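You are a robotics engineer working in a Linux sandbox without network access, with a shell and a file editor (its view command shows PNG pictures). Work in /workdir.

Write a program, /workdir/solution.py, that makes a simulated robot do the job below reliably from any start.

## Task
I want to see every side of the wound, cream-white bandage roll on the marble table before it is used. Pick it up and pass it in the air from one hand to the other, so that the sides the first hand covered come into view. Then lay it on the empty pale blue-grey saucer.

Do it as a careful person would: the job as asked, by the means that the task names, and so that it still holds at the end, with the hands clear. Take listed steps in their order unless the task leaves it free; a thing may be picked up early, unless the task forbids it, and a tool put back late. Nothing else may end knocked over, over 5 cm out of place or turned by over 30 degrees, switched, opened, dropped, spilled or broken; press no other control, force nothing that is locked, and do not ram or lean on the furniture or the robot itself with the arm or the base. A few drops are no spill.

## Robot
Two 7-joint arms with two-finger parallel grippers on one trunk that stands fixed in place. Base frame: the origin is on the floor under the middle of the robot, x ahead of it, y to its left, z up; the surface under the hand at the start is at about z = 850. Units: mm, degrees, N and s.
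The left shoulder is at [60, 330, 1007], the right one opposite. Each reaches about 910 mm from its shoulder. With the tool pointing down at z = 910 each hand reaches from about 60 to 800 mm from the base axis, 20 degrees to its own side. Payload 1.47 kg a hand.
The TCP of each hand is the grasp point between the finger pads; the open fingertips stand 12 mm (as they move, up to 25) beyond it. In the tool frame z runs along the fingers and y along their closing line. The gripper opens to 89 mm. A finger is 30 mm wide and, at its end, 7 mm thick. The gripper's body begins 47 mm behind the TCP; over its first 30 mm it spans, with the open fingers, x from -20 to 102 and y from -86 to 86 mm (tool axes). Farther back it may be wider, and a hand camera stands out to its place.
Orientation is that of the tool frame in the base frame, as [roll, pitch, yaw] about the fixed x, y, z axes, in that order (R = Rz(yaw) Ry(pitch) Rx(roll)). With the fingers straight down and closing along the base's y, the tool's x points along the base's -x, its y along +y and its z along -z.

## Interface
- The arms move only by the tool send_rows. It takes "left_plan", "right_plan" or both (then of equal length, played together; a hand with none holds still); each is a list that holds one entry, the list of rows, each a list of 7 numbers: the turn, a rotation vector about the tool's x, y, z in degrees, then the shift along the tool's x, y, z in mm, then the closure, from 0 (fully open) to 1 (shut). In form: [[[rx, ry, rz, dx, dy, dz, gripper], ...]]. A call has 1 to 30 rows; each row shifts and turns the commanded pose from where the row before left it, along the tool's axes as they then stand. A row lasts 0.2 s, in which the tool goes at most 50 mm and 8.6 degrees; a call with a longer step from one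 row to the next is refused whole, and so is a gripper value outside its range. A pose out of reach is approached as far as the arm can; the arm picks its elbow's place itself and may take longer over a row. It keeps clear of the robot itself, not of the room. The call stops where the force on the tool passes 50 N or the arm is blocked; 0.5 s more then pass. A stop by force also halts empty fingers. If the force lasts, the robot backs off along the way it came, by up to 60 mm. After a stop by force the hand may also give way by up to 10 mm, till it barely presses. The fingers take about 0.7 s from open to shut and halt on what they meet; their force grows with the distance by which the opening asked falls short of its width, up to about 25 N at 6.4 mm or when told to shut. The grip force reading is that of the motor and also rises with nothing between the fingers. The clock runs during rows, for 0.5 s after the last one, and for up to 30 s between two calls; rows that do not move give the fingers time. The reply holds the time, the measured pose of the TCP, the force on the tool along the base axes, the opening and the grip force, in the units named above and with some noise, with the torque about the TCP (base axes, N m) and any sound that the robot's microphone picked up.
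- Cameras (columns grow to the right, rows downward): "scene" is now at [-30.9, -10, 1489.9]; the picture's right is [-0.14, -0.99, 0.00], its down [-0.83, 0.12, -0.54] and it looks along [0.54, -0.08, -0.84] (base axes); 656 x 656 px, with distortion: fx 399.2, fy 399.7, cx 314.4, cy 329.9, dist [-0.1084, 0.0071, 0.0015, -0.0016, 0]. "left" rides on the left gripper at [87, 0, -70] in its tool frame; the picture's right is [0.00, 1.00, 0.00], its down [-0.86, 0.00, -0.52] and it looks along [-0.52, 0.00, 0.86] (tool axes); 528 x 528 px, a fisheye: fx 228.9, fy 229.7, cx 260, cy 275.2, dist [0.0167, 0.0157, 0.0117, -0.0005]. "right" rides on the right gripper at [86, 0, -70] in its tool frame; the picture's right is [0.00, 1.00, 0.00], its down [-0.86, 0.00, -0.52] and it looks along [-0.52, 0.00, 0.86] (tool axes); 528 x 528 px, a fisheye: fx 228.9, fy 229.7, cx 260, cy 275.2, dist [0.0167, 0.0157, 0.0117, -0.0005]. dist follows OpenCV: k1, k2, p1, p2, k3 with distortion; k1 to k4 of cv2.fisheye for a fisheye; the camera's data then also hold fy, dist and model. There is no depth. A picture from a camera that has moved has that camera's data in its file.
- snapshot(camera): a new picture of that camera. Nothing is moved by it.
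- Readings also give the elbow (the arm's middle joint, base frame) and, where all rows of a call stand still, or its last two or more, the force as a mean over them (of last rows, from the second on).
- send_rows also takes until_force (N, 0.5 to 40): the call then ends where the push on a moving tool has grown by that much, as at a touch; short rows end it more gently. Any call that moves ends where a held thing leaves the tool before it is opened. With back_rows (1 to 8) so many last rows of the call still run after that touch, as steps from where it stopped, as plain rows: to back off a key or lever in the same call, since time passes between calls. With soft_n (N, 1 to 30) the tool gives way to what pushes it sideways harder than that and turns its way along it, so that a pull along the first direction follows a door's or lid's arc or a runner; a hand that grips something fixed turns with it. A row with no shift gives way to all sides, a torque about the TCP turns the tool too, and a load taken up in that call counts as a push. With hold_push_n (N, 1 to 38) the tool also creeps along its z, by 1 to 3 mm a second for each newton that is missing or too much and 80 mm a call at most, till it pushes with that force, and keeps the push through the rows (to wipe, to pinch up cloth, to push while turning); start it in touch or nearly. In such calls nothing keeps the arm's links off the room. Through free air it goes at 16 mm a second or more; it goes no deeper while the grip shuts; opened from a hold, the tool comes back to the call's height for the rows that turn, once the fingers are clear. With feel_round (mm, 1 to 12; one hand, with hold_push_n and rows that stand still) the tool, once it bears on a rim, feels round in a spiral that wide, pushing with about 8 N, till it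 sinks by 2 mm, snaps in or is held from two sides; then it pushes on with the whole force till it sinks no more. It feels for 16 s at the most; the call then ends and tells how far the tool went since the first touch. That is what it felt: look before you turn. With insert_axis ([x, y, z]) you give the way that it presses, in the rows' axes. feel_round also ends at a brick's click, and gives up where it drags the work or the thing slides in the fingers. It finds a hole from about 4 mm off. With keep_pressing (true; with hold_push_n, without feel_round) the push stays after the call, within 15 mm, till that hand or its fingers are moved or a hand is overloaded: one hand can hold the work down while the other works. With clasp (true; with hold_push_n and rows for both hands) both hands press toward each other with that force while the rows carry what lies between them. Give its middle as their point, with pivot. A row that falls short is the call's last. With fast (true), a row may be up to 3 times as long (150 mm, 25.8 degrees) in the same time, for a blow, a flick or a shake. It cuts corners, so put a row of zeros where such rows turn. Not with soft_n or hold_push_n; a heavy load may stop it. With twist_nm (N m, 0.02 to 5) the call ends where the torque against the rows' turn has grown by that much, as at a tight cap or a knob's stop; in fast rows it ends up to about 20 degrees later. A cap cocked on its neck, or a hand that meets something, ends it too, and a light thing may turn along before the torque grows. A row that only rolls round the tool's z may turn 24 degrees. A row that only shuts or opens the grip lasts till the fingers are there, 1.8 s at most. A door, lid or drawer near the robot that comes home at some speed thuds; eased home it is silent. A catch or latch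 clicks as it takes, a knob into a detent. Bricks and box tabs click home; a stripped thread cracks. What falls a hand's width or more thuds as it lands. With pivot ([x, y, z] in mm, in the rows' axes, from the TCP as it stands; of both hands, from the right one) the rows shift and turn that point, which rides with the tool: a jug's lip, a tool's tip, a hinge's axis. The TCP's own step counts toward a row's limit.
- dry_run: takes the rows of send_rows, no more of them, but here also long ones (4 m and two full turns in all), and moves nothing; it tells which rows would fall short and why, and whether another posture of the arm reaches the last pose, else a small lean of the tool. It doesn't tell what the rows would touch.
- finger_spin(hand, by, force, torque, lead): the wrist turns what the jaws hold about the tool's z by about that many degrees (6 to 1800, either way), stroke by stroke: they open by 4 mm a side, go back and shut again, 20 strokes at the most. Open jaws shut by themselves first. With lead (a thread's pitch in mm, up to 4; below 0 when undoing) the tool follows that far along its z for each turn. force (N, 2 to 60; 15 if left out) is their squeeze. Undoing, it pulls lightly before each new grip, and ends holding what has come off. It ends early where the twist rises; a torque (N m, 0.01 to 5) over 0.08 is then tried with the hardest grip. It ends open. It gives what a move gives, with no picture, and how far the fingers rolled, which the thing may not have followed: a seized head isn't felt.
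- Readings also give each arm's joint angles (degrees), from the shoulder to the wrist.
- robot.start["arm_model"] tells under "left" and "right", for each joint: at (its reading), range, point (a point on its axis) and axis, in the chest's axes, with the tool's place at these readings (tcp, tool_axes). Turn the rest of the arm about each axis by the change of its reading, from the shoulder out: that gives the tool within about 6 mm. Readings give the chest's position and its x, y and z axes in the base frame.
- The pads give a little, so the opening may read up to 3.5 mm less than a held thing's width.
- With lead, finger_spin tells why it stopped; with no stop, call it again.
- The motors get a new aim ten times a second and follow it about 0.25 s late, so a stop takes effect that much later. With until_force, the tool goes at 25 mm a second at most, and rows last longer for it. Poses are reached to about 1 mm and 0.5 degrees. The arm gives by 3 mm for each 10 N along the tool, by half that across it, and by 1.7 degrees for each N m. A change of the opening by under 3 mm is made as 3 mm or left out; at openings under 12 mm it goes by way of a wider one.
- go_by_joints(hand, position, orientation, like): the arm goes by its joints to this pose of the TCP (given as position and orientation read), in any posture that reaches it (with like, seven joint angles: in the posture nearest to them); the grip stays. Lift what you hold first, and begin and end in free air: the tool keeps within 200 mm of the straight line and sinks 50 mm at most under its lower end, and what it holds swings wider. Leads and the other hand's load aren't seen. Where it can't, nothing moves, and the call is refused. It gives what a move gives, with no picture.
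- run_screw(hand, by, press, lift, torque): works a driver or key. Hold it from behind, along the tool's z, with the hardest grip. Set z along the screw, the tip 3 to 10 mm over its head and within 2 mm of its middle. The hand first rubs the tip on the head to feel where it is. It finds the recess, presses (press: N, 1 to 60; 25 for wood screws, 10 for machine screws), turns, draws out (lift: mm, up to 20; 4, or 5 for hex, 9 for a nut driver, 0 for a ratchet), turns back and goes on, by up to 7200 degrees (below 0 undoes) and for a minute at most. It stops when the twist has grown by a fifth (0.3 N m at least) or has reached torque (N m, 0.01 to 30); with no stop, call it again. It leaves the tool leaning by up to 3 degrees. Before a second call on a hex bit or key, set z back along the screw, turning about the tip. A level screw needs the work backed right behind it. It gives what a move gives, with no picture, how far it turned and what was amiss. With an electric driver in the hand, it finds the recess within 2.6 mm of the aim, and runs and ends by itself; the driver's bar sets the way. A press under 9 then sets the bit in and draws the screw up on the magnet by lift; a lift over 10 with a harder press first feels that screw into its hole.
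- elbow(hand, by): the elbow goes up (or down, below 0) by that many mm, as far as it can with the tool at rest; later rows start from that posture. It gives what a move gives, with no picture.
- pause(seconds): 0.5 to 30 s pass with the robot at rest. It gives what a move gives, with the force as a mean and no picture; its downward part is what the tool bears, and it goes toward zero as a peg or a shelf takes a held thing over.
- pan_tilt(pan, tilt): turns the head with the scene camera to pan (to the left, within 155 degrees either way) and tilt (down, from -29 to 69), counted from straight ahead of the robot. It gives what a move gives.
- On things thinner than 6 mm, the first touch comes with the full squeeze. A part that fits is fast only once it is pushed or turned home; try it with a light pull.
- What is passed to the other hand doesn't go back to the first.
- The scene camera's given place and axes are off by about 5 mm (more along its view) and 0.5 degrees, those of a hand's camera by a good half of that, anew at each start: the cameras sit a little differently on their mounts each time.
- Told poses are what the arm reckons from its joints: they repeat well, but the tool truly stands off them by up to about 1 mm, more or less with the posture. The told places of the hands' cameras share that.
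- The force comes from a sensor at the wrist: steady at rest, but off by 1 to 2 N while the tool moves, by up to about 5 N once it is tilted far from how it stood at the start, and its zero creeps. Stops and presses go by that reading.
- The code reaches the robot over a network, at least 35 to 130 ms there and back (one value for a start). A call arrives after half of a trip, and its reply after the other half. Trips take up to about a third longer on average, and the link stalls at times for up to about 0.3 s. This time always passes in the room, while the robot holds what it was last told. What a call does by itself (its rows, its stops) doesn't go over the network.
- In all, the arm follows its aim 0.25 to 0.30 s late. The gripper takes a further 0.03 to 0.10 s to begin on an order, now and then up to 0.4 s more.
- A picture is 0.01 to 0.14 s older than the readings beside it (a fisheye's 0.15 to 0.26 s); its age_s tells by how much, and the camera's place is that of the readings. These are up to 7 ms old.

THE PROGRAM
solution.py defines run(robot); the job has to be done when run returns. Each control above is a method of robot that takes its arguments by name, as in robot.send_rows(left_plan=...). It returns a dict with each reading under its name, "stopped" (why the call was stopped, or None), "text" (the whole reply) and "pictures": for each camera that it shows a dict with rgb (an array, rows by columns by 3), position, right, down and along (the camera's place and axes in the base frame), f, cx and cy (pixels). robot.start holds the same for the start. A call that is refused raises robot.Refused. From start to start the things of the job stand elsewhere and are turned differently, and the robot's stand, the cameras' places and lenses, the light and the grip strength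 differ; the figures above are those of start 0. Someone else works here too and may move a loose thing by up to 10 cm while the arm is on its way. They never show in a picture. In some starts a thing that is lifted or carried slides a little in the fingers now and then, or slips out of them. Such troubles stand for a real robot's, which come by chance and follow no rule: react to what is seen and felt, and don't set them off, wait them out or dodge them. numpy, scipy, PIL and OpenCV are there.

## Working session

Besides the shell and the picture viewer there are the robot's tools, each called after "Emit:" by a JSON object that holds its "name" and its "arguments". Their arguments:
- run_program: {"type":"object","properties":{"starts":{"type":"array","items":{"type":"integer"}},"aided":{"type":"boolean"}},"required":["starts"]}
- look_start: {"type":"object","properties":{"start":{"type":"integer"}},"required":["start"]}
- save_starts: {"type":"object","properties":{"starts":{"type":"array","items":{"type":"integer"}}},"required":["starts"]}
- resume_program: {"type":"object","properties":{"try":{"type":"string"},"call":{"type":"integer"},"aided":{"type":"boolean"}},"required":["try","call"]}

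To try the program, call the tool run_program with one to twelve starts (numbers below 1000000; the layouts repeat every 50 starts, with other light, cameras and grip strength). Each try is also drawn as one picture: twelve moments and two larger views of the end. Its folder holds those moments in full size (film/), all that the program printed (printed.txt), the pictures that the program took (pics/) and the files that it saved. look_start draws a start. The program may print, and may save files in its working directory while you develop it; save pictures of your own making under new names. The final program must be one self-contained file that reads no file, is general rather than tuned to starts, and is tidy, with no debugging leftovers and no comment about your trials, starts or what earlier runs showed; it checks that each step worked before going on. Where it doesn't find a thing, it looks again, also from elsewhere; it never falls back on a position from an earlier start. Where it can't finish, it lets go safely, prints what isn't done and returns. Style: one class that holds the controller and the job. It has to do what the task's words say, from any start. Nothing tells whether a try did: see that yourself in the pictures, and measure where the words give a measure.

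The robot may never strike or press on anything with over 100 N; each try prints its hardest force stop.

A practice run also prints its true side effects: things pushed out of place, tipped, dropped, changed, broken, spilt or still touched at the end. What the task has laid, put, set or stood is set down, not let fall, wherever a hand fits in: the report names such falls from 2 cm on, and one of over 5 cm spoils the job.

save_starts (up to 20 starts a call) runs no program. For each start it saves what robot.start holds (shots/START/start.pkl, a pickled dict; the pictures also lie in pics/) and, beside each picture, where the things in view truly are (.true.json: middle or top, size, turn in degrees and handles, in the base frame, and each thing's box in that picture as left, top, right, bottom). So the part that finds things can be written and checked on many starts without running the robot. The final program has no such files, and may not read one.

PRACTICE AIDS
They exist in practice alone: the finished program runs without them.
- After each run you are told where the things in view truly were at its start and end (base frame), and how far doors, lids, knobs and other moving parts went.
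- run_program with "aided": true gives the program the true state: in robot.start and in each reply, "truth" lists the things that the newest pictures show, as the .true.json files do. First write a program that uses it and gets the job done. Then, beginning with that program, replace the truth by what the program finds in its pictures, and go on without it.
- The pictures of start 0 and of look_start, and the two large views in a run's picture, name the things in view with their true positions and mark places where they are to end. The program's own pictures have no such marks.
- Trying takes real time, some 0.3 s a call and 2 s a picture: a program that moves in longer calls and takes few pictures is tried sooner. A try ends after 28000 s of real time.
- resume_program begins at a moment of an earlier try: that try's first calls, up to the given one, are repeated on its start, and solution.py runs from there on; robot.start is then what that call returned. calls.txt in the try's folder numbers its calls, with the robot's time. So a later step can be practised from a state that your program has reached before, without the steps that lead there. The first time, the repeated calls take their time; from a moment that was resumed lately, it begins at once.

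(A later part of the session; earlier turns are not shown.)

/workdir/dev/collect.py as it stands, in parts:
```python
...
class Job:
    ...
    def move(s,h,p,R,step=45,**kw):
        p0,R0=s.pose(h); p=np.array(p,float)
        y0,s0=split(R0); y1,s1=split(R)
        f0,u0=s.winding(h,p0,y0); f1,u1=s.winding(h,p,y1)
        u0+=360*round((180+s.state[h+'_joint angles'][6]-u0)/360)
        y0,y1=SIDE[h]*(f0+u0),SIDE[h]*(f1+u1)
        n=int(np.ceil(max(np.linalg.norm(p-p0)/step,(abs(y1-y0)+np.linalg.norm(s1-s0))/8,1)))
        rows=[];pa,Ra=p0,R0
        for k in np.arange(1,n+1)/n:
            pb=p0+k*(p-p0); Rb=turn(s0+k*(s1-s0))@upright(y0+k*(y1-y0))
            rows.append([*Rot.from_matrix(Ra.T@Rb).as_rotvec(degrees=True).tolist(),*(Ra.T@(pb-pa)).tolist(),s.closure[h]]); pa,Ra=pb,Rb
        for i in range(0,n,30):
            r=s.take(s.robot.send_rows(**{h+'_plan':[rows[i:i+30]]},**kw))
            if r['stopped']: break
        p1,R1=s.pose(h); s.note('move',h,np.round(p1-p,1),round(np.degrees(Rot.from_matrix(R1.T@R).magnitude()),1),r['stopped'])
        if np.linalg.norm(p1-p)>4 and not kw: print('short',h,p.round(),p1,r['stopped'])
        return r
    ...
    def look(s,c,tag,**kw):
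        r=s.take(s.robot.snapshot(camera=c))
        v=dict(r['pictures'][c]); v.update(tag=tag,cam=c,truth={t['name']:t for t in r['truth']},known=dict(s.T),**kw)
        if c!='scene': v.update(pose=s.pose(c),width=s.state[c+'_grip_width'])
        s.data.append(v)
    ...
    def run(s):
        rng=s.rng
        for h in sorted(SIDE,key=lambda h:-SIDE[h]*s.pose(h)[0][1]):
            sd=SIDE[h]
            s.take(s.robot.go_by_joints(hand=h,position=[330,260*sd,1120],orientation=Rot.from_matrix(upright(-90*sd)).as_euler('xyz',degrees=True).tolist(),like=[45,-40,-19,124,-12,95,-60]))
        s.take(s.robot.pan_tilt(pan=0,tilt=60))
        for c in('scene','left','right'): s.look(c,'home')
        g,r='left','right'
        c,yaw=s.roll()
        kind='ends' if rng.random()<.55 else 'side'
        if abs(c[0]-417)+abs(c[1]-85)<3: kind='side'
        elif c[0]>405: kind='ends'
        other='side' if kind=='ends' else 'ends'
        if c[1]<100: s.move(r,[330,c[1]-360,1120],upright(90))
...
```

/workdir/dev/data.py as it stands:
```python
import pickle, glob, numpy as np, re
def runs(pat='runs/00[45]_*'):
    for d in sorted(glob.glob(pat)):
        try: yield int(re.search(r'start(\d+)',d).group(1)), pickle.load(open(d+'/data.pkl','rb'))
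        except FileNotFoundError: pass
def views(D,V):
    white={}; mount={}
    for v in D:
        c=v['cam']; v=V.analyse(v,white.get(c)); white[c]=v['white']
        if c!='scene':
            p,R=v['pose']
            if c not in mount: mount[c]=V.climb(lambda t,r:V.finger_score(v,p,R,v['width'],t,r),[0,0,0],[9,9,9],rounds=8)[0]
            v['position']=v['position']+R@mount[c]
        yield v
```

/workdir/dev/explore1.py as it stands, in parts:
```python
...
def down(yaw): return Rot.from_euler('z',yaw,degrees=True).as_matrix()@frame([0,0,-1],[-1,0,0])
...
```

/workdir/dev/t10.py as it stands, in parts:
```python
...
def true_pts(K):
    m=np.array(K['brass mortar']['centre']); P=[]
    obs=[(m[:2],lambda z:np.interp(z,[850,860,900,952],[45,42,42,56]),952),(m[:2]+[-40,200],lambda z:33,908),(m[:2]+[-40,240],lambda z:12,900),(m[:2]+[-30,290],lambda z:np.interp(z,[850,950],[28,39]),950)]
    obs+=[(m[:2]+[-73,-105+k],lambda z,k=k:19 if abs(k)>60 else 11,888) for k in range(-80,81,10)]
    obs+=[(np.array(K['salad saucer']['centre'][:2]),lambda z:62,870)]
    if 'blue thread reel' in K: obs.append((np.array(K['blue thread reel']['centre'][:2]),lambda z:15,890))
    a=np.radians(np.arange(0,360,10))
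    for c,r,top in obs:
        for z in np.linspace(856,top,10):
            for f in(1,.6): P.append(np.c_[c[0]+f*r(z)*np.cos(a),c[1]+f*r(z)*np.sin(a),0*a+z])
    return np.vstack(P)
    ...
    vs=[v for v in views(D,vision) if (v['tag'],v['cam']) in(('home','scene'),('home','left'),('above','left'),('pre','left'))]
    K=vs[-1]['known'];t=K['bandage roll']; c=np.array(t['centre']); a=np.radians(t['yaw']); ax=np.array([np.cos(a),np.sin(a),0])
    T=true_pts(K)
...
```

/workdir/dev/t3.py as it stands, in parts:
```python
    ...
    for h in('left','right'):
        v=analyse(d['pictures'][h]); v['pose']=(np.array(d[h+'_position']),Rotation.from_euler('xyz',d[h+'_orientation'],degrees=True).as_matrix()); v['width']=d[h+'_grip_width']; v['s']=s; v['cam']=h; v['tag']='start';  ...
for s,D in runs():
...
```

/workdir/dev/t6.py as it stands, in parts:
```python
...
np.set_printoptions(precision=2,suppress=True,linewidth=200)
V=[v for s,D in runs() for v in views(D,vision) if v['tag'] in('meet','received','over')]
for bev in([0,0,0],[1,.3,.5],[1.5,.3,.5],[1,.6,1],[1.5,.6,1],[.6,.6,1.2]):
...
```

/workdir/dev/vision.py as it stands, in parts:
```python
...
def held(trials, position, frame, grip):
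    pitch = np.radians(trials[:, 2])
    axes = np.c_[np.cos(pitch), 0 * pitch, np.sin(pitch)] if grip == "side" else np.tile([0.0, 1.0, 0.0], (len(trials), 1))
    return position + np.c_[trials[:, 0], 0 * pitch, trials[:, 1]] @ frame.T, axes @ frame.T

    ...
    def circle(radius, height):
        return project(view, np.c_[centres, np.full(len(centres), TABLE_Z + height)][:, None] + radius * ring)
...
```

View /workdir/dev/a.png

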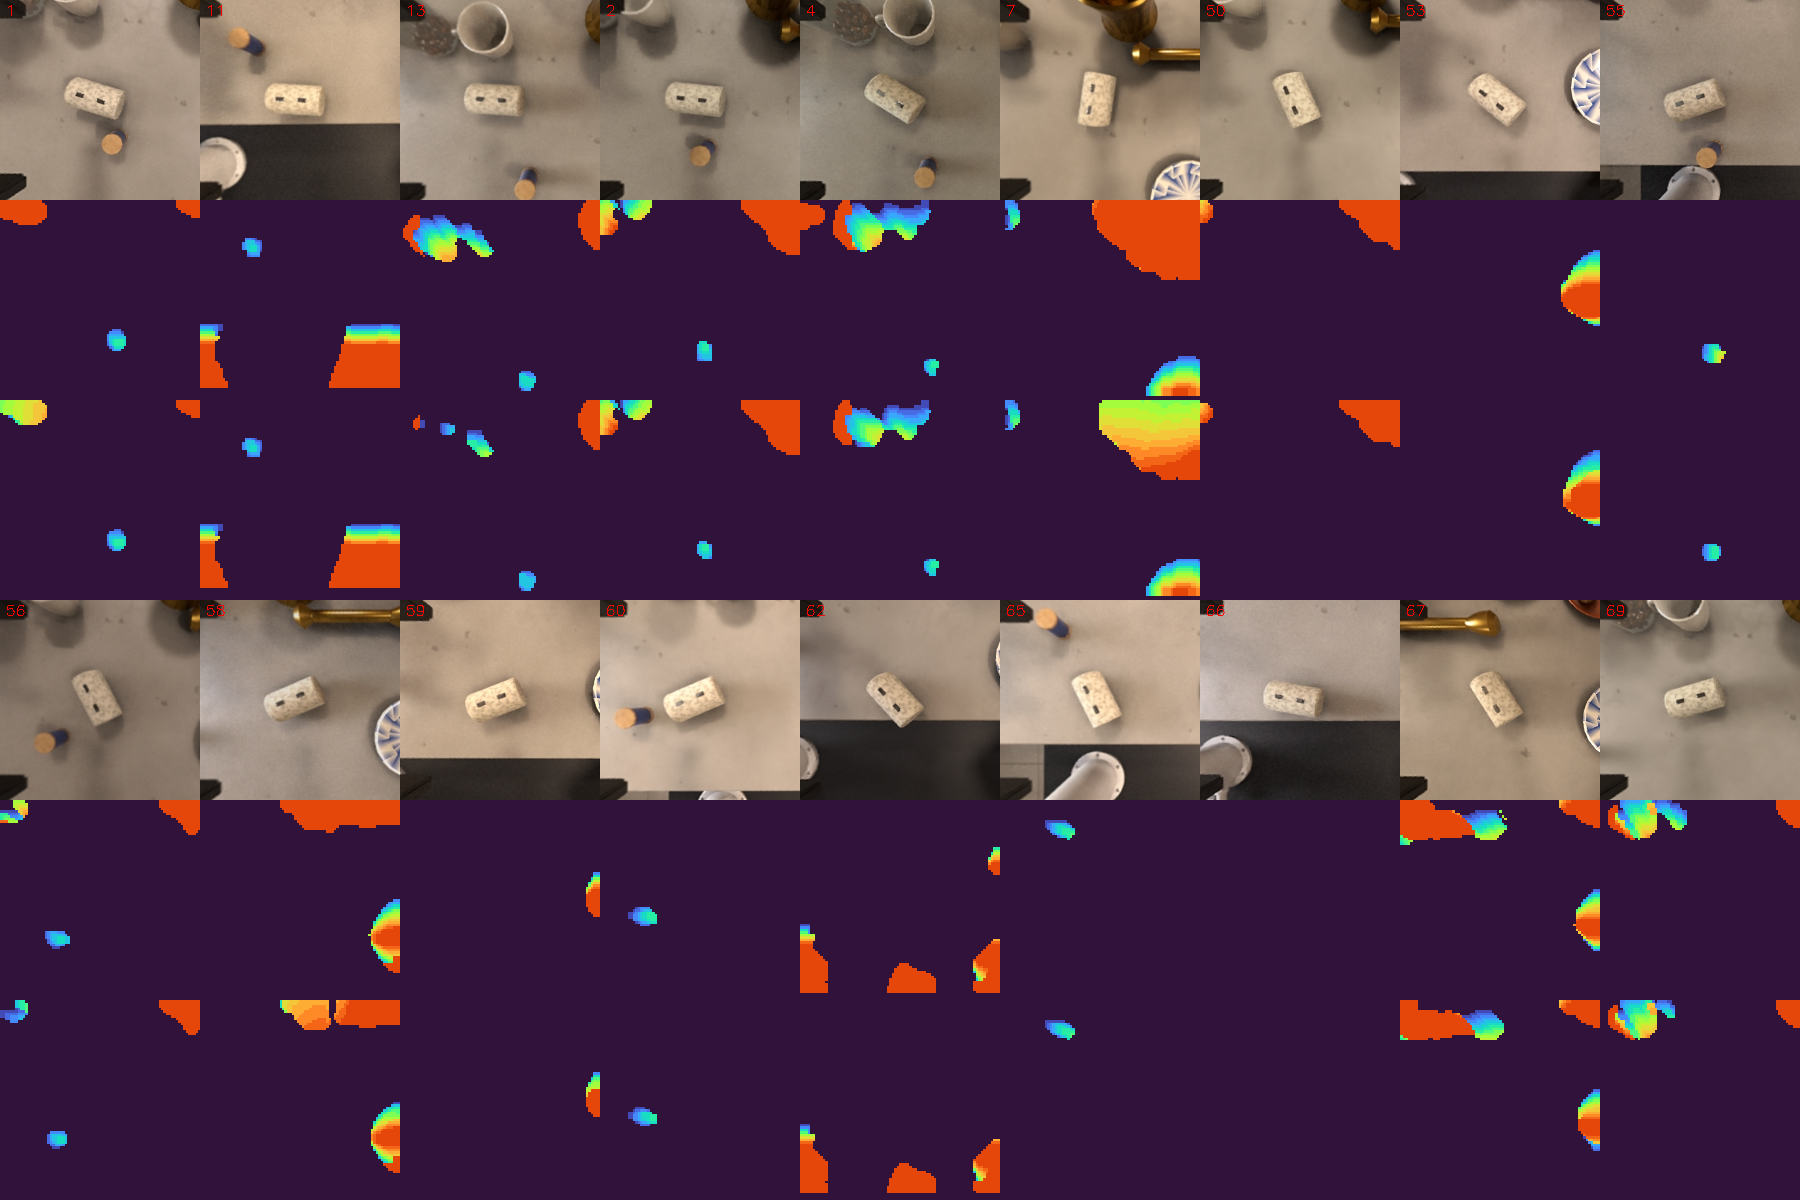

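```bash
cd /workdir; cat > dev/final.py <<'EOF'
"""Picks up the bandage roll, passes it to the other hand, shows it and lays it on the saucer.

One hand takes the roll by its end faces and the other by its round side, or the other way
round, so the second hand never covers what the first one did. Units: mm, degrees and N.
"""

import cv2
import numpy as np
from scipy import ndimage
from scipy.spatial.transform import Rotation

TABLE_Z = 850.0
ROLL_RADIUS, ROLL_LENGTH = 22.6, 74.0
SAUCER_RADIUS, SAUCER_HEIGHT = 62.0, 20.0
ON_TABLE_Z, ON_SAUCER_Z = TABLE_Z + 23, TABLE_Z + 34  # height of the lying roll's axis
HOVER_Z, PARK_Z = TABLE_Z + 170, TABLE_Z + 270
MEETING_POINT = np.array([330.0, 0.0, TABLE_Z + 180])
GRID_X, GRID_Y = np.arange(100, 660, 2.0), np.arange(-760, 760, 2.0)  # the table within reach
UP = np.array([0.0, 0.0, 1.0])

SIDE = {"left": 1.0, "right": -1.0}
OTHER = {"left": "right", "right": "left", "ends": "side", "side": "ends"}
READY_JOINTS = [45, -40, -19, 124, -12, 95, -60]
FULLY_OPEN = 88.7
HELD_WIDTH = {"ends": 75.0, "side": 45.0}
OPENING = {"ends": FULLY_OPEN, "side": 64.0}
SETBACK = {"ends": 3.0, "side": 8.0}  # how far the TCP stays short of the roll's axis
ATTEMPTS = 10


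# Geometry

def unit(v):
    return v / np.maximum(np.linalg.norm(v, axis=-1, keepdims=True), 1e-9)


def turn(rotation_vector):
    return Rotation.from_rotvec(rotation_vector, degrees=True).as_matrix()


def heading(yaw):
    """Level unit vectors at these yaws."""
    yaw = np.radians(yaw)
    return np.stack([np.cos(yaw), np.sin(yaw), 0 * yaw], -1)


def upright(yaw):
    """Tool frame with the fingers straight down and the camera's side toward yaw."""
    return np.c_[heading(yaw), heading(yaw - 90), -UP]


def yaw_and_lean(frame):
    """Splits a tool frame so that it equals turn(lean) @ upright(yaw)."""
    axis = np.cross(-UP, frame[:, 2])
    lean = unit(axis) * np.degrees(np.arctan2(np.linalg.norm(axis), -frame[2, 2]))
    x = turn(-lean) @ frame[:, 0]
    return np.degrees(np.arctan2(x[1], x[0])), lean


def inward(hand, spin):
    """Tool frame that points at the other hand; its camera is ahead at spin 0, on top at 90."""
    return turn([-70 * SIDE[hand], 0, 0]) @ upright(-spin * SIDE[hand])


def wrist_stop(hand, position):
    """Yaw, mirrored for the right hand, at which the last joint is wound fully back."""
    return np.degrees(np.arctan2(400 - SIDE[hand] * position[1], -position[0])) % 360


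def winding(hand, position, yaw):
    """How far (0 to 360) the last joint is from that stop when the tool has this yaw."""
    return (SIDE[hand] * yaw - wrist_stop(hand, position)) % 360


def plane(xs, ys, z):
    x, y = np.meshgrid(xs, ys, indexing="ij")
    return np.stack([x, y, np.full(x.shape, z)], -1)


def rim(centre, radius=SAUCER_RADIUS, height=SAUCER_HEIGHT):
    return np.r_[centre[:2], TABLE_Z + height] + radius * heading(np.arange(0, 360, 10))


def roll_outline(eye, centres, axes):
    """Points along the four sides of the roll's silhouette from eye, for many poses at once."""
    centres, axes = centres[:, None], axes[:, None]
    along = ((eye - centres) * axes).sum(-1, keepdims=True)
    across = eye - centres - along * axes
    near = unit(across)
    aside = np.cross(axes, near)
    limb = np.arccos(np.minimum(ROLL_RADIUS / np.linalg.norm(across, axis=-1, keepdims=True), 0.99))
    t = np.linspace(-1, 1, 33)[None, 1::2, None]
    sides = []
    for sign in (1, -1):
        face_shows = sign * along > ROLL_LENGTH / 2
        arc = np.where(face_shows, np.pi - sign * t * (np.pi - limb), sign * t * limb)
        for angle, offset, radius in ((arc, sign, ROLL_RADIUS - 0.6), (sign * limb, -sign * t, ROLL_RADIUS)):
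            spoke = np.cos(angle) * near + np.sin(angle) * aside
            sides.append(centres + axes * offset * ROLL_LENGTH / 2 + radius * spoke)
    return np.stack(sides, 1)


def clearance(obstacles, position, frame, opening):
    """Soft minimum, 30 at most, of the distances from obstacle points to a hand coming down."""
    x, y, z = ((obstacles - position) @ frame).T[..., None]
    half = opening / 2
    back, front, wide, deep = np.array([
        [-15, 15, half + 8, 20], [-15, 15, half + 14, 8],                                # fingers
        [-20, 20, half + 22, -22], [-20, 20, half + 32, -36], [-20, 20, half + 44, -47],  # linkage
        [-20, 102, 20, -47]]).T                                                          # camera
    gaps = np.stack([np.maximum(back - x, x - front), np.abs(y) - wide, z - deep], -1)
    distances = np.linalg.norm(gaps.clip(0), axis=-1).min(1)
    return -5 * np.log(np.exp(-distances / 5).sum() / 10 + np.exp(-30 / 5))


# Pictures

def blur(image, sigma):
    return cv2.GaussianBlur(image, (0, 0), sigma)


def ramp(x, zero, one):
    return np.clip((x - zero) / (one - zero), 0.0, 1.0)


def sample(image, pixels, interpolation=cv2.INTER_LINEAR):
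    return cv2.remap(image.astype(np.float32, copy=False), pixels.astype(np.float32), None, interpolation)


def project(view, points):
    """Pixels of points in the base frame; points out of sight land far outside the picture."""
    axes = np.array([view["right"], view["down"], view["along"]])
    x, y, z = np.moveaxis((points - view["position"]) @ axes.T, -1, 0)
    k = view["dist"]
    r = np.hypot(x, y) + 1e-9
    angle = np.arctan2(r, z)
    if view["model"] == "fisheye":
        scale = angle * np.polyval([k[3], k[2], k[1], k[0], 1.0], angle ** 2) / r
        u, v, widest = x * scale, y * scale, 1.3
    else:
        x, y = x / np.maximum(z, 1.0), y / np.maximum(z, 1.0)
        r2 = x * x + y * y
        scale = np.polyval([k[4], k[1], k[0], 1.0], r2)
        u = x * scale + 2 * k[2] * x * y + k[3] * (r2 + 2 * x * x)
        v = y * scale + 2 * k[3] * x * y + k[2] * (r2 + 2 * y * y)
        widest = 1.0
    pixels = np.stack([view["f"] * u + view["cx"], view["fy"] * v + view["cy"]], -1)
    return np.where(angle[..., None] < widest, pixels, -1000.0)


def outward_normals(outlines):
    """Normals of pixel outlines given as (outline, side, point, 2)."""
    tangent = np.gradient(outlines, axis=2)
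    normal = unit(np.stack([tangent[..., 1], -tangent[..., 0]], -1))
    spoke = outlines - outlines.mean((1, 2), keepdims=True)
    return normal * np.sign((normal * spoke).sum((1, 2, 3), keepdims=True))


def climb(score, start, spread, rounds=8, count=400):
    """Maximises score(trials, edge width in pixels) with ever tighter clouds of trials."""
    rng = np.random.default_rng(0)
    best = np.array([start], float)
    for k in range(rounds):
        steps = rng.uniform(-1, 1, (count, len(spread))) * spread * 0.55 ** k
        trials = np.vstack([best, best[rng.integers(len(best), size=count)] + steps])
        values = score(trials, 1.2 + 2.5 * 0.5 ** k)
        best = trials[np.argsort(-values)[:6]]
    return best[0], values.max()


class BandageJob:
    """The controller and the job. A step that fails its check raises RuntimeError."""

    def __init__(self, robot):
        self.robot = robot
        self.readings = dict(robot.start)
        self.closure = {hand: 0.0 for hand in SIDE}
        self.grip = {hand: "ends" for hand in SIDE}
        self.white = {}         # colour of the table in each camera
        self.mount = {}         # error of each hand camera's told place, in tool axes
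        self.overview = []      # the latest pictures of the whole table
        self.saucer = None      # where the saucer was last seen
        self.picked_from = None
        self.blocked = []       # tool frames in which the hand did not get down to the roll
        self.giver = self.holder = None
        self.ready = self.passed = self.shown = False

    # The job

    def run(self):
        for _ in range(ATTEMPTS):
            try:
                self.regroup()
                if self.holder is None:
                    self.pick_up()
                if not self.passed:
                    self.hand_over()
                if not self.shown:
                    self.show()
                self.lay_down()
                print("The roll was passed from hand to hand, shown and laid on the saucer.")
                return
            except (RuntimeError, self.robot.Refused) as trouble:
                print(f"Setback: {trouble}")
        self.give_up()

    def regroup(self):
        """Brings both hands to their parking places; one that still holds the roll keeps it."""
        if not self.ready:
            for hand in sorted(SIDE, key=lambda hand: -SIDE[hand] * self.pose(hand)[0][1]):
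                position, frame = self.parking(hand)
                angles = Rotation.from_matrix(frame).as_euler("xyz", degrees=True)
                self.call("go_by_joints", hand=hand, position=position.tolist(),
                          orientation=angles.tolist(), like=READY_JOINTS)
            self.ready = True
            return
        self.call("pause", seconds=1.5)
        if self.holder and not self.holds(self.holder):
            self.holder = None
        for hand in sorted(SIDE, key=lambda hand: hand == self.holder):
            if hand != self.holder:
                self.set_opening(hand, OPENING[self.grip[hand]])
            position, frame = self.pose(hand)
            if position[2] < PARK_Z - 20:
                self.move(hand, position - 140 * frame[:, 2], frame)
        for hand in SIDE:
            self.park(hand)

    def pick_up(self):
        self.saucer = self.search("saucer", self.spot_saucer)
        centre, _ = self.search("roll", self.spot_roll)
        if self.giver is None:
            self.giver = "left" if centre[1] > self.saucer[1] else "right"
        hand = OTHER[self.giver] if self.passed else self.giver
        self.park(OTHER[hand], clear_of=centre)
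        self.move(hand, np.r_[centre[:2], HOVER_Z], self.parking(hand)[1])
        view = self.look(hand)
        centre, yaw = self.spot_roll_again(view, centre, within=130)

        grip, frame = self.choose_grip(hand, centre, yaw, self.overview + [view])
        self.grip[hand] = grip
        self.move(hand, np.r_[centre[:2], HOVER_Z], frame)
        self.set_opening(hand, OPENING[grip])
        self.blocked.append(frame)
        self.move(hand, centre + 70 * UP, frame, until_force=6)
        centre, new_yaw = self.spot_roll_again(self.look(hand), centre, within=12)
        twist = (new_yaw - yaw + 90) % 180 - 90
        self.check(abs(twist) < 15, "the roll has been turned")
        frame = turn(twist * UP) @ frame
        self.move(hand, centre + 60 * UP, frame)
        self.move(hand, centre + SETBACK[grip] * UP, frame, until_force=6)
        self.blocked.pop()

        self.set_opening(hand, 0)
        self.check(self.holds(hand), "the fingers missed the roll")
        self.holder, self.picked_from = hand, centre
        self.move(hand, np.r_[centre[:2], HOVER_Z], frame)

    def choose_grip(self, hand, centre, yaw, views):
        """The grip and tool frame that leave most room round the hand and suit the wrist."""
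        own = [roll_outline(view["position"], centre[None], heading(yaw)[None]).reshape(-1, 3) for view in views]
        if centre[2] > ON_TABLE_Z:
            own = [rim(self.saucer)] * len(views)
        obstacles = self.obstacles(views, centre, own)
        options = []
        for grip, angle in (("ends", 90), ("ends", -90), ("side", 0), ("side", 180)):
            frame = upright(yaw + angle)
            merit = clearance(obstacles, centre + SETBACK[grip] * UP, frame, OPENING[grip])
            merit += 4 * (grip == "ends") - self.strain(hand, centre, yaw + angle)
            merit -= 15 * sum(frame[:, 0] @ old[:, 0] > 0.9 for old in self.blocked)
            options.append((merit, grip, frame))
        return max(options, key=lambda option: option[0])[1:]

    def hand_over(self):
        giver, taker = self.giver, OTHER[self.giver]
        grip = self.grip[taker] = OTHER[self.grip[giver]]
        spin = {"ends": 90, "side": 0}
        offered = inward(giver, spin[self.grip[giver]])
        self.move(giver, MEETING_POINT, offered)
        centre, pitch = self.roll_in_hand(giver, [self.look(giver)])
        frame = turn(-pitch * offered[:, 1]) @ inward(taker, spin[grip])
        self.move(taker, centre - 170 * frame[:, 2], frame)
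        self.move(taker, centre - 75 * frame[:, 2], frame)
        centre, _ = self.roll_in_hand(giver, [self.look(giver), self.look(taker)])
        self.move(taker, centre - 60 * frame[:, 2], frame)
        self.move(taker, centre - SETBACK[grip] * frame[:, 2], frame, until_force=6)
        self.set_opening(taker, 0, soft_n=3)
        self.check(self.holds(taker), "the second hand missed the roll")

        self.holder = taker
        self.set_opening(giver, FULLY_OPEN)
        self.move(giver, MEETING_POINT - 170 * offered[:, 2], offered)
        self.passed = True

    def show(self):
        """Turns each of the two sides that the first hand covered toward the head."""
        self.park(self.giver)
        for spin in (-50, 130):
            self.move(self.holder, MEETING_POINT, inward(self.holder, spin))
            self.call("pause", seconds=1.0)
        self.check(self.holds(self.holder), "the roll slipped out while it was shown")
        self.shown = True

    def lay_down(self):
        hand = self.holder
        self.park(OTHER[hand], clear_of=self.saucer)
        self.move(hand, self.saucer + HOVER_Z * UP, self.parking(hand)[1])
        view = self.look(hand)
        found = self.spot_saucer(view)
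        if found is None:
            self.saucer = self.search("saucer", self.spot_saucer)
            raise RuntimeError("the saucer was not where it had been seen")
        saucer = self.saucer = found[1]

        views = self.overview + [view]
        obstacles = self.obstacles(views, saucer, [rim(saucer)] * len(views))
        seat = saucer + ON_SAUCER_Z * UP
        yaw = max(range(0, 360, 15), key=lambda yaw: -self.strain(hand, seat, yaw)
                  + clearance(obstacles, seat, upright(yaw), OPENING[self.grip[hand]]))
        self.move(hand, saucer + HOVER_Z * UP, upright(yaw))
        self.move(hand, seat + 60 * UP, upright(yaw), until_force=6)
        view = self.look(hand)
        found = self.spot_saucer(view)
        self.check(found and np.linalg.norm(found[1] - saucer) < 12, "the saucer has been moved")
        self.saucer = found[1]
        self.set_down(self.saucer + ON_SAUCER_Z * UP, view)

        self.check(self.roll_on_saucer(self.look(hand)), "the roll does not lie on the saucer")
        self.park(hand)

    def set_down(self, seat, view):
        """Lowers the roll, level, until it touches with its middle at seat, and lets go."""
        hand = self.holder
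        position, frame = self.pose(hand)
        centre, pitch = self.roll_in_hand(hand, [view])
        levelled = frame @ turn([0, pitch, 0])
        target = seat - levelled @ frame.T @ (centre - position)
        self.move(hand, target + 40 * UP, levelled, until_force=6)
        self.move(hand, target + 18 * UP, levelled, until_force=6)
        self.send(hand, self.path(hand, target - 10 * UP, levelled, step=2.5), until_force=2.5)
        self.check(self.holds(hand), "the roll slipped out on the way down")
        self.check(-8.5 < self.pose(hand)[0][2] - target[2] < 7, "the roll did not touch down where it should")
        self.holder = None
        self.set_opening(hand, OPENING[self.grip[hand]])
        self.move(hand, np.r_[self.pose(hand)[0][:2], HOVER_Z - 20], levelled)

    def give_up(self):
        """Puts a held roll back where it lay, clears the hands and tells what is left."""
        steps = (("passed to the other hand", self.passed), ("shown", self.shown), ("laid on the saucer", False))
        print("Not done: the roll was not " + ", not ".join(step for step, done in steps if not done) + ".")
        try:
            self.regroup()
            hand = self.holder
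            if hand:
                frame = self.parking(hand)[1]
                self.park(OTHER[hand], clear_of=self.picked_from)
                self.move(hand, np.r_[self.picked_from[:2], HOVER_Z], frame)
                self.move(hand, self.picked_from + 50 * UP, frame, until_force=6)
                self.send(hand, self.path(hand, self.picked_from - 5 * UP, frame, step=2.5), until_force=2.5)
                self.holder = None
                self.regroup()
        except (RuntimeError, self.robot.Refused) as trouble:
            print(f"The hands could not be cleared: {trouble}")

    # Seeing

    def search(self, name, spot):
        """The best sighting of a thing, looking from other places as long as there is none."""
        if self.overview and self.overview[0]["t"] == self.readings["t"]:
            outlooks = [None]
        else:
            outlooks = [(0, 260)]
        for outlook in outlooks + [(30, 520), (-30, 520), (0, 200)]:
            if outlook:
                pan, y = outlook
                self.call("pan_tilt", pan=pan, tilt=60)
                for hand in SIDE:
                    self.move(hand, *self.parking(hand, y))
                self.overview = [self.look(camera) for camera in ("left", "right", "scene")][::-1]
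            sightings = [found for found in map(spot, self.overview) if found]
            if sightings:
                return max(sightings, key=lambda found: found[0])[1]
        raise RuntimeError(f"the {name} is nowhere to be seen")

    def look(self, camera):
        """A new picture, with maps of brightness, grain and colours relative to the table."""
        view = dict(self.call("snapshot", camera=camera)["pictures"][camera], t=self.readings["t"])
        rgb = blur(view["rgb"].astype(np.float32), 0.6)
        seen = np.ones(rgb.shape[:2], np.float32)
        if view["model"] == "fisheye":
            seen = cv2.circle(0 * seen, (round(view["cx"]), round(view["cy"])), int(0.49 * len(rgb)), 1.0, -1)
        pixels = project(view, plane(np.arange(240, 460, 8.0), np.arange(-500, 500, 8.0), TABLE_Z))
        table = sample(rgb, pixels)[sample(seen, pixels) > 0.99]
        table = (table if len(table) > 50 else rgb[seen > 0]) + 1.0
        white = self.white.setdefault(camera, np.median(table / table.mean(1, keepdims=True), axis=0))
        log = np.log(rgb / white + 8.0).astype(np.float32)
        light = log.mean(2) - float(np.log(np.median(table) + 8.0))
        yellow, red = blur(log[..., 1] - log[..., 2], 1.0), blur(log[..., 0] - log[..., 1], 1.0)
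        plain = seen * ramp(np.abs(yellow - 0.05), 0.2, 0.12) * ramp(np.abs(red - 0.02), 0.13, 0.08)
        relief = blur(np.abs(blur(light, 1.0) - blur(light, 2.0)), 1.5)
        view.update(
            seen=seen, light=light, grain=np.abs(blur(light, 0.7) - blur(light, 2.5)),
            gauze=plain * ramp(blur(yellow - 1.2 * red, 1.2), 0.005, 0.035) * ramp(light, -1.7, -1.3),
            blue=seen * ramp(-yellow, 0.07, 0.16) * ramp(-red, 0.02, 0.07) * ramp(np.abs(light + 0.6), 0.9, 0.65),
            pale=plain * ramp(light, -0.7, -0.3),
            bare=(plain > 0.5) & (light > -1.1) & (relief < 0.012))
        if camera in SIDE:
            if camera not in self.mount:
                self.mount[camera] = self.mount_error(camera, view)
            view["position"] = view["position"] + self.pose(camera)[1] @ self.mount[camera]
        return view

    def mount_error(self, hand, view):
        """Shift of a hand camera that lines the dark, open fingers up with their known outline."""
        position, frame = self.pose(hand)
        edges = np.array([[[-14.6, 0.4, -20], [-14.6, 0.4, 9]], [[-11.6, 0.4, 12], [11.6, 0.4, 12]],
                          [[14.6, 1.9, 12], [14.6, 6.2, 12]], [[14.6, 7.7, 9], [14.6, 9.1, -20]]])
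        finger = np.linspace(edges[:, 0], edges[:, 1], 8, axis=1) + [0, self.width(hand) / 2, 0]
        fingers = np.stack([finger, finger * [1, -1, 1]])

        def score(shifts, reach):
            points = position + (fingers - shifts[:, None, None, None]) @ frame.T
            pixels = project(view, points).reshape(-1, 4, 8, 2)
            across = reach * outward_normals(pixels).reshape(len(shifts), -1, 2)
            pixels = pixels.reshape(across.shape)
            jump = sample(view["light"], pixels + across) - sample(view["light"], pixels - across)
            return (jump / (np.abs(jump) + 0.3)).mean(1)

        shift, fit = climb(score, [0, 0, 0], [9, 9, 9])
        return shift if fit > 0.3 else np.zeros(3)

    @staticmethod
    def roll_match(view, centres, axes, reach):
        """For each pose: how well a cream-white roll fits there, and the grain within it."""
        outlines = project(view, roll_outline(view["position"], centres, axes))
        normal = outward_normals(outlines).reshape(len(centres), -1, 2)
        length = np.minimum(np.linalg.norm(np.gradient(outlines, axis=2), axis=-1), 30.0).reshape(len(centres), -1)
        pixels = outlines.reshape(normal.shape)
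        weight = sample(view["seen"], pixels) * length / (np.median(length.sum(1)) + 1e-6)

        def step(name, distance):
            return sample(view[name], pixels - distance * normal) - sample(view[name], pixels + distance * normal)

        jump = np.abs(step("light", reach).reshape(len(centres), -1, 2).mean(2).repeat(2, 1))
        border = jump / (jump + 0.1) - 0.25 + 0.3 * (step("gauze", 2 * reach) + step("gauze", 4 * reach))
        middle = pixels.mean(1, keepdims=True)
        inner = np.concatenate([middle + k * (pixels[:, i::3] - middle) for i, k in enumerate((0.35, 0.6, 0.8))], 1)
        fit = (weight * border).sum(1) + 0.3 * sample(view["gauze"], inner).mean(1)
        return fit, np.median(sample(view["grain"], inner), axis=1)

    def fit_lying(self, view, middle, spread):
        """Fit, (centre, yaw) of a roll that lies near middle; None if nothing like it does."""
        def match(trials, reach):
            centres = np.c_[trials[:, :2], np.full(len(trials), middle[2])]
            return self.roll_match(view, centres, heading(trials[:, 2]), reach)

        pose, fit = climb(lambda *trial: match(*trial)[0], [middle[0], middle[1], 0], [spread, spread, 90])
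        grain = match(pose[None], 1.2)[1][0]
        if fit > 0.7 and 0.011 < grain < 0.065:
            return fit, (np.r_[pose[:2], middle[2]], pose[2])
        return None

    def spot_roll(self, view):
        """Fit, (centre, yaw) of the roll, on the table or on the saucer; None if it isn't seen."""
        speckled = view["gauze"] * ramp(blur(view["grain"], 2.0), 0.004, 0.012)
        speckled = sample(speckled, project(view, plane(GRID_X, GRID_Y, ON_TABLE_Z)))
        blobs = blur(speckled, 6.0) - blur(speckled, 20.0)
        sightings = []
        for _ in range(4):
            i, j = np.unravel_index(blobs.argmax(), blobs.shape)
            cv2.circle(blobs, (int(j), int(i)), 22, -1.0, -1)
            xy = np.array([GRID_X[i], GRID_Y[j]])
            on_saucer = np.linalg.norm(xy - self.saucer[:2]) < SAUCER_RADIUS
            sightings.append(self.fit_lying(view, np.r_[xy, ON_SAUCER_Z if on_saucer else ON_TABLE_Z], 15))
        return max(filter(None, sightings), key=lambda found: found[0], default=None)

    def spot_roll_again(self, view, centre, within):
        found = self.spot_roll(view)
        self.check(found and np.linalg.norm(found[1][0] - centre) < within, "the roll is not where it was seen")
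        return found[1]

    def roll_on_saucer(self, view):
        saucer = self.spot_saucer(view)
        roll = saucer and self.fit_lying(view, saucer[1] + ON_SAUCER_Z * UP, 25)
        return bool(roll) and np.linalg.norm(roll[1][0][:2] - saucer[1][:2]) < 25

    def roll_in_hand(self, hand, views):
        """Centre of the held roll, and the angle by which its axis dips toward the fingertips."""
        position, frame = self.pose(hand)
        by_side = self.grip[hand] == "side"

        def score(trials, reach):
            centres = position + trials[:, :2] @ frame[:, [0, 2]].T
            axes = heading(trials[:, 2])[:, :2] @ frame[:, [0, 2]].T if by_side else 0 * centres + frame[:, 1]
            return np.mean([self.roll_match(view, centres, axes, reach)[0] for view in views], axis=0)

        (x, z, pitch), fit = climb(score, [0, 8, 0], [22, 20, 25 * by_side])
        self.check(fit > 0.4, "the roll can't be made out in the hand")
        return position + frame @ [x, 0, z], pitch

    @staticmethod
    def spot_saucer(view):
        """Fit and floor position of a light rim round a blue and white pattern; None if not seen."""
        pixels = project(view, plane(GRID_X, GRID_Y, TABLE_Z + SAUCER_HEIGHT))
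        seen, light, blue, pale = (sample(view[name], pixels) for name in ("seen", "light", "blue", "pale"))
        dx, dy = np.mgrid[-80:81:2, -80:81:2]
        radius = np.hypot(dx, dy) + 1e-6

        def ring_mean(image, inner, outer, weight=1.0):
            ring = (radius > SAUCER_RADIUS + inner) & (radius < SAUCER_RADIUS + outer)
            return cv2.filter2D(image, -1, ring * weight / ring.sum(), borderType=cv2.BORDER_CONSTANT)

        slope = np.array(np.gradient(light))
        slope *= seen / (np.hypot(*slope) + 0.04)
        edge = -ring_mean(slope[0], -0.5, 2, dx / radius) - ring_mean(slope[1], -0.5, 2, dy / radius)
        pattern = ring_mean(ramp(np.minimum(blur(blue, 3.0), blur(pale, 3.0)), 0.0, 0.15), -32, -4)
        fit = np.sqrt(edge.clip(0) * pattern.clip(0)) - ring_mean(ramp(blur(blue, 1.0), 0.0, 0.3), 4, 16)
        i, j = np.unravel_index(fit.argmax(), fit.shape)
        return (fit[i, j], np.array([GRID_X[i], GRID_Y[j], 0.0])) if fit[i, j] > 0.36 else None

    @staticmethod
    def obstacles(views, centre, outlines):
        """Points round centre through which no view sees bare table or the outlined thing."""
        span = np.arange(-160, 161, 4.0)
        cells = np.stack([plane(centre[0] + span, centre[1] + span, TABLE_Z + z) for z in range(10, 110, 6)])
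        free = np.zeros(cells.shape[:3], bool)
        for view, outline in zip(views, outlines):
            pixels = project(view, cells.reshape(-1, len(span), 3))
            patches = ndimage.label(ndimage.binary_opening(view["bare"], np.ones((5, 5))))[0]
            hits = np.bincount(sample(patches, pixels[:len(span)], cv2.INTER_NEAREST).astype(int).ravel())[1:]
            if hits.max(initial=0) < 200:
                continue
            table = ndimage.maximum_filter(patches == 1 + hits.argmax(), 5)
            outline = project(view, outline).astype(np.int32)
            if outline.min() > -1000:
                own = cv2.fillConvexPoly(np.zeros(table.shape, np.uint8), cv2.convexHull(outline), 1)
                table |= ndimage.maximum_filter(own, 15) > 0
            free |= sample(table, pixels).reshape(free.shape) > 0.5
        near_edge = (free[0].mean(1) > 0.5).argmax()
        free[:, :near_edge + 2] = True
        solid = ndimage.binary_opening(~free, np.ones((1, 3, 3)))
        return cells[solid & ndimage.binary_dilation(solid[0], iterations=2)]

    # Moving

    def call(self, control, **arguments):
        reply = getattr(self.robot, control)(**arguments)
        self.readings.update(reply)
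        return reply

    @staticmethod
    def check(condition, trouble):
        if not condition:
            raise RuntimeError(trouble)

    def pose(self, hand):
        frame = Rotation.from_euler("xyz", self.readings[hand + "_orientation"], degrees=True).as_matrix()
        return np.array(self.readings[hand + "_position"], float), frame

    def width(self, hand):
        return self.readings[hand + "_grip_width"]

    def holds(self, hand):
        return self.closure[hand] == 1.0 and abs(self.width(hand) - HELD_WIDTH[self.grip[hand]]) < 7

    @staticmethod
    def strain(hand, position, yaw):
        """Cost, in mm of clearance, of a yaw that winds the wrist far from where it is at ease."""
        wound = winding(hand, position, yaw)
        return abs(wound - 130) / 25 + 100 * (abs(wound - 180) > 160)

    @staticmethod
    def parking(hand, y=260):
        return np.array([330.0, y * SIDE[hand], PARK_Z]), upright(-90 * SIDE[hand])

    def park(self, hand, clear_of=(0, 0)):
        self.move(hand, *self.parking(hand, max(260, SIDE[hand] * clear_of[1] + 360 * any(clear_of))))
        if hand != self.holder and self.closure[hand] > 0:
            self.set_opening(hand, FULLY_OPEN)

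    def path(self, hand, position, frame, step=45.0):
        """Rows along a straight line that turn the tool the way round that the wrist can go."""
        start, start_frame = self.pose(hand)
        (yaw0, lean0), (yaw1, lean1) = yaw_and_lean(start_frame), yaw_and_lean(frame)
        wound = winding(hand, start, yaw0)
        wound += 360 * round((180 + self.readings[hand + "_joint angles"][6] - wound) / 360)
        yaw0 = SIDE[hand] * (wrist_stop(hand, start) + wound)
        yaw1 = SIDE[hand] * (wrist_stop(hand, position) + winding(hand, position, yaw1))
        angle = abs(yaw1 - yaw0) + np.linalg.norm(lean1 - lean0)
        count = int(np.ceil(max(np.linalg.norm(position - start) / step, angle / 8, 1)))
        rows, before = [], start_frame
        for k in np.arange(1, count + 1) / count:
            after = turn(lean0 + k * (lean1 - lean0)) @ upright(yaw0 + k * (yaw1 - yaw0))
            rotation = Rotation.from_matrix(before.T @ after).as_rotvec(degrees=True)
            rows.append(np.r_[rotation, before.T @ (position - start) / count, self.closure[hand]].tolist())
            before = after
        return rows

    def send(self, hand, rows, **options):
        """Plays rows; returns why they were stopped, or None."""
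        for first in range(0, len(rows), 30):
            stopped = self.call("send_rows", **{hand + "_plan": [rows[first:first + 30]]}, **options)["stopped"]
            if stopped:
                return stopped
        return None

    def move(self, hand, position, frame, **options):
        """Goes to a pose, and checks that the hand got there and that the roll is still held."""
        stopped = self.send(hand, self.path(hand, position, frame), **options)
        self.check(self.holder is None or self.holds(self.holder), "the roll slipped out")
        reached, reached_frame = self.pose(hand)
        angle = np.degrees(Rotation.from_matrix(reached_frame.T @ frame).magnitude())
        self.check(np.linalg.norm(reached - position) < 6 and angle < 5,
                   f"the {hand} hand did not get to {np.round(position)}: {stopped or 'out of reach'}")

    def set_opening(self, hand, opening, **options):
        self.closure[hand] = 1.0 - opening / FULLY_OPEN
        self.send(hand, [[0, 0, 0, 0, 0, 0, self.closure[hand]]] * 2, **options)


def run(robot):
    BandageJob(robot).run()
EOF
cat > dev/off.py <<'EOF'
import sys; sys.path.insert(0,'dev')
import numpy as np, final
from final import *
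from data import runs
from collections import defaultdict
np.set_printoptions(precision=2,suppress=True,linewidth=200)
class Fake:
    start={'t':0}
    def snapshot(s,camera):
        v=s.v; r={'pictures':{camera:v},'t':0}
        if camera!='scene':
            r.update({camera+'_position':v['pose'][0],camera+'_orientation':Rotation.from_matrix(v['pose'][1]).as_euler('xyz',degrees=True),camera+'_grip_width':v['width']})
        return r
def replay(pat='runs/00[45]_*'):
    for s,D in runs(pat):
        f=Fake(); J=BandageJob(f)
        for v in D:
            f.v=v; yield s,J,J.look(v['cam'])
def report(S):
    for k in sorted(S):
        a=np.array(S[k]); print(f'{k:26s}',len(a),'min',a.min(0),'med',np.median(a,0),'max',a.max(0))
EOF
cat > dev/t11.py <<'EOF'
from off import *
import time
S=defaultdict(list)
for s,J,v in replay():
    tag=v['tag']; key=tag+' '+v['cam']; K=v['known']
    J.saucer=sc=np.r_[K['salad saucer']['centre'][:2],0]; c=np.array(K['bandage roll']['centre'])
    if tag in('home','over','low','laid','end','above'):
        f=J.spot_saucer(v)
        if f and np.linalg.norm(f[1]-sc)<20: S['saucer '+key].append([*(f[1]-sc)[:2],f[0]])
        elif f: print('false saucer',s,key,f)
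        elif v['cam']!='left': print('no saucer',s,key)
    if tag in('home','above','pre','laid','end'):
        t=time.time(); f=J.spot_roll(v); t=time.time()-t
        if f and np.linalg.norm(f[1][0]-c)<20: S['roll '+key].append([*(f[1][0]-c)[:2],(f[1][1]-K['bandage roll']['yaw']+90)%180-90,f[0],t])
        elif f: print('false roll',s,key,f,c)
        elif key!='home right': print('no roll',s,key,c)
    if tag=='laid' and not J.roll_on_saucer(v): print('not on saucer',s)
    if tag=='facing': facing=v
    if tag in('meet','meet2','received','over','low'):
        h=v['cam']; J.grip[h]=v['kind']; R=v['pose'][1]
        for n,vs in enumerate([[v]]+([[v,facing]] if tag=='meet2' else [])):
            p,pitch=J.roll_in_hand(h,vs); S[f'held {v["kind"]} {tag} {n}'].append([*(R.T@(p-c)),pitch-v['pitch']])
report(S)
EOF
cd /workdir; time python dev/t11.py
```

```text
no roll 58 home left [359. -22. 873.]
no saucer 60 home right
no saucer 65 home right
no roll 67 home left [ 369. -162.  873.]
held ends low 0            5 min [-0.15 -0.03  0.41  0.  ] med [0.72 0.03 0.83 0.  ] max [1.19 0.62 1.42 0.  ]
held ends meet 0           13 min [-1.   -0.87 -0.96  0.  ] med [-0.22  0.02  0.27  0.  ] max [1.86 1.23 1.11 0.  ]
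held ends meet2 0          13 min [-0.95 -1.77 -1.22  0.  ] med [ 0.23 -0.02  0.1   0.  ] max [1.77 1.34 1.55 0.  ]
held ends meet2 1          13 min [-1.84 -1.77 -0.64  0.  ] med [-0.22 -0.02  0.05  0.  ] max [0.99 1.34 1.33 0.  ]
held ends over 0           5 min [-0.23 -0.5   0.51  0.  ] med [ 0.65 -0.05  0.74  0.  ] max [1.22 0.46 1.74 0.  ]
held ends received 0       5 min [-1.02 -0.34  0.    0.  ] med [-0.25  0.38  0.5   0.  ] max [0.44 0.66 1.25 0.  ]
held side low 0            13 min [-0.25 -0.72 -0.31 -3.45] med [ 0.19 -0.01  1.02 -0.29] max [0.8  0.64 1.58 1.1 ]
held side meet 0           5 min [-1.32 -0.26 -0.85 -0.65] med [-0.84  0.22  2.31  0.94] max [0.16 0.96 2.77 4.13]
held side meet2 0          5 min [-1.66 -0.37 -0.77 -0.11] med [-1.09  0.32  2.38  2.34] max [1.76 0.89 3.04 4.33]
held side meet2 1          5 min [-0.68 -0.37 -1.04 -0.6 ] med [ 0.07  0.32 -0.18  0.61] max [1.68 0.89 0.31 2.78]
held side over 0           13 min [-0.87 -1.08 -0.35 -3.64] med [ 0.01  0.11  0.57 -0.11] max [0.8  0.91 1.7  1.16]
held side received 0       13 min [-1.27 -0.64 -1.32 -1.81] med [0.23 0.14 0.58 0.31] max [1.29 1.11 2.19 3.17]
roll above left            18 min [-0.54 -2.68 -1.36  1.12  0.22] med [ 0.78 -0.78 -0.14  1.2   0.26] max [2.3  1.25 0.77 1.34 0.3 ]
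roll end scene             18 min [-6.84 -8.06 -4.12  0.93  0.23] med [ 1.63  2.72 -0.03  1.11  0.27] max [10.67  5.93  3.36  1.26  0.29]
roll home left             16 min [-1.04 -4.25 -1.81  0.73  0.23] med [1.08 0.05 0.02 1.24 0.26] max [2.96 2.74 1.57 1.39 0.3 ]
roll home right            2 min [-2.16 -0.58 -0.34  0.96  0.24] med [-0.95 -0.14 -0.24  1.12  0.26] max [ 0.25  0.3  -0.14  1.29  0.27]
roll home scene            18 min [-6.27 -5.4  -1.46  1.08  0.23] med [ 2.44  2.85 -0.09  1.22  0.26] max [12.12 11.57  2.5   1.29  0.3 ]
roll laid right            18 min [-1.25 -0.98 -1.94  0.92  0.24] med [-0.35  0.58 -0.19  1.1   0.26] max [0.96 2.22 2.19 1.22 0.3 ]
roll pre left              18 min [-2.6  -2.2  -1.53  0.98  0.23] med [ 0.   -0.65 -0.34  1.14  0.26] max [1.5  1.97 0.94 1.25 0.31]
saucer above left          7 min [-2.   -2.    0.39] med [ 0.   -1.    0.57] max [3.   1.   0.67]
saucer end scene           18 min [-8.   -9.    0.64] med [1.5  3.5  0.72] max [10.    7.    0.81]
saucer home left           3 min [ 1.   -1.    0.49] med [1.   0.   0.75] max [2.  0.  0.8]
saucer home right          16 min [-2.   -2.    0.52] med [0.   0.5  0.85] max [0.   3.   0.89]
saucer home scene          18 min [-8.  -9.   0.6] med [1.5  3.5  0.85] max [10.    7.    0.91]
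saucer laid right          18 min [-2.   -1.    0.65] med [-0.5   0.    0.71] max [0.   2.   0.75]
saucer low right           18 min [-2.   -1.    0.48] med [0.   0.   0.53] max [2.   1.   0.64]
saucer over right          18 min [-2.   -2.    0.52] med [0.   0.   0.61] max [1.   2.   0.81]
real	0m57.843s
user	0m56.521s
sys	0m1.296s
```

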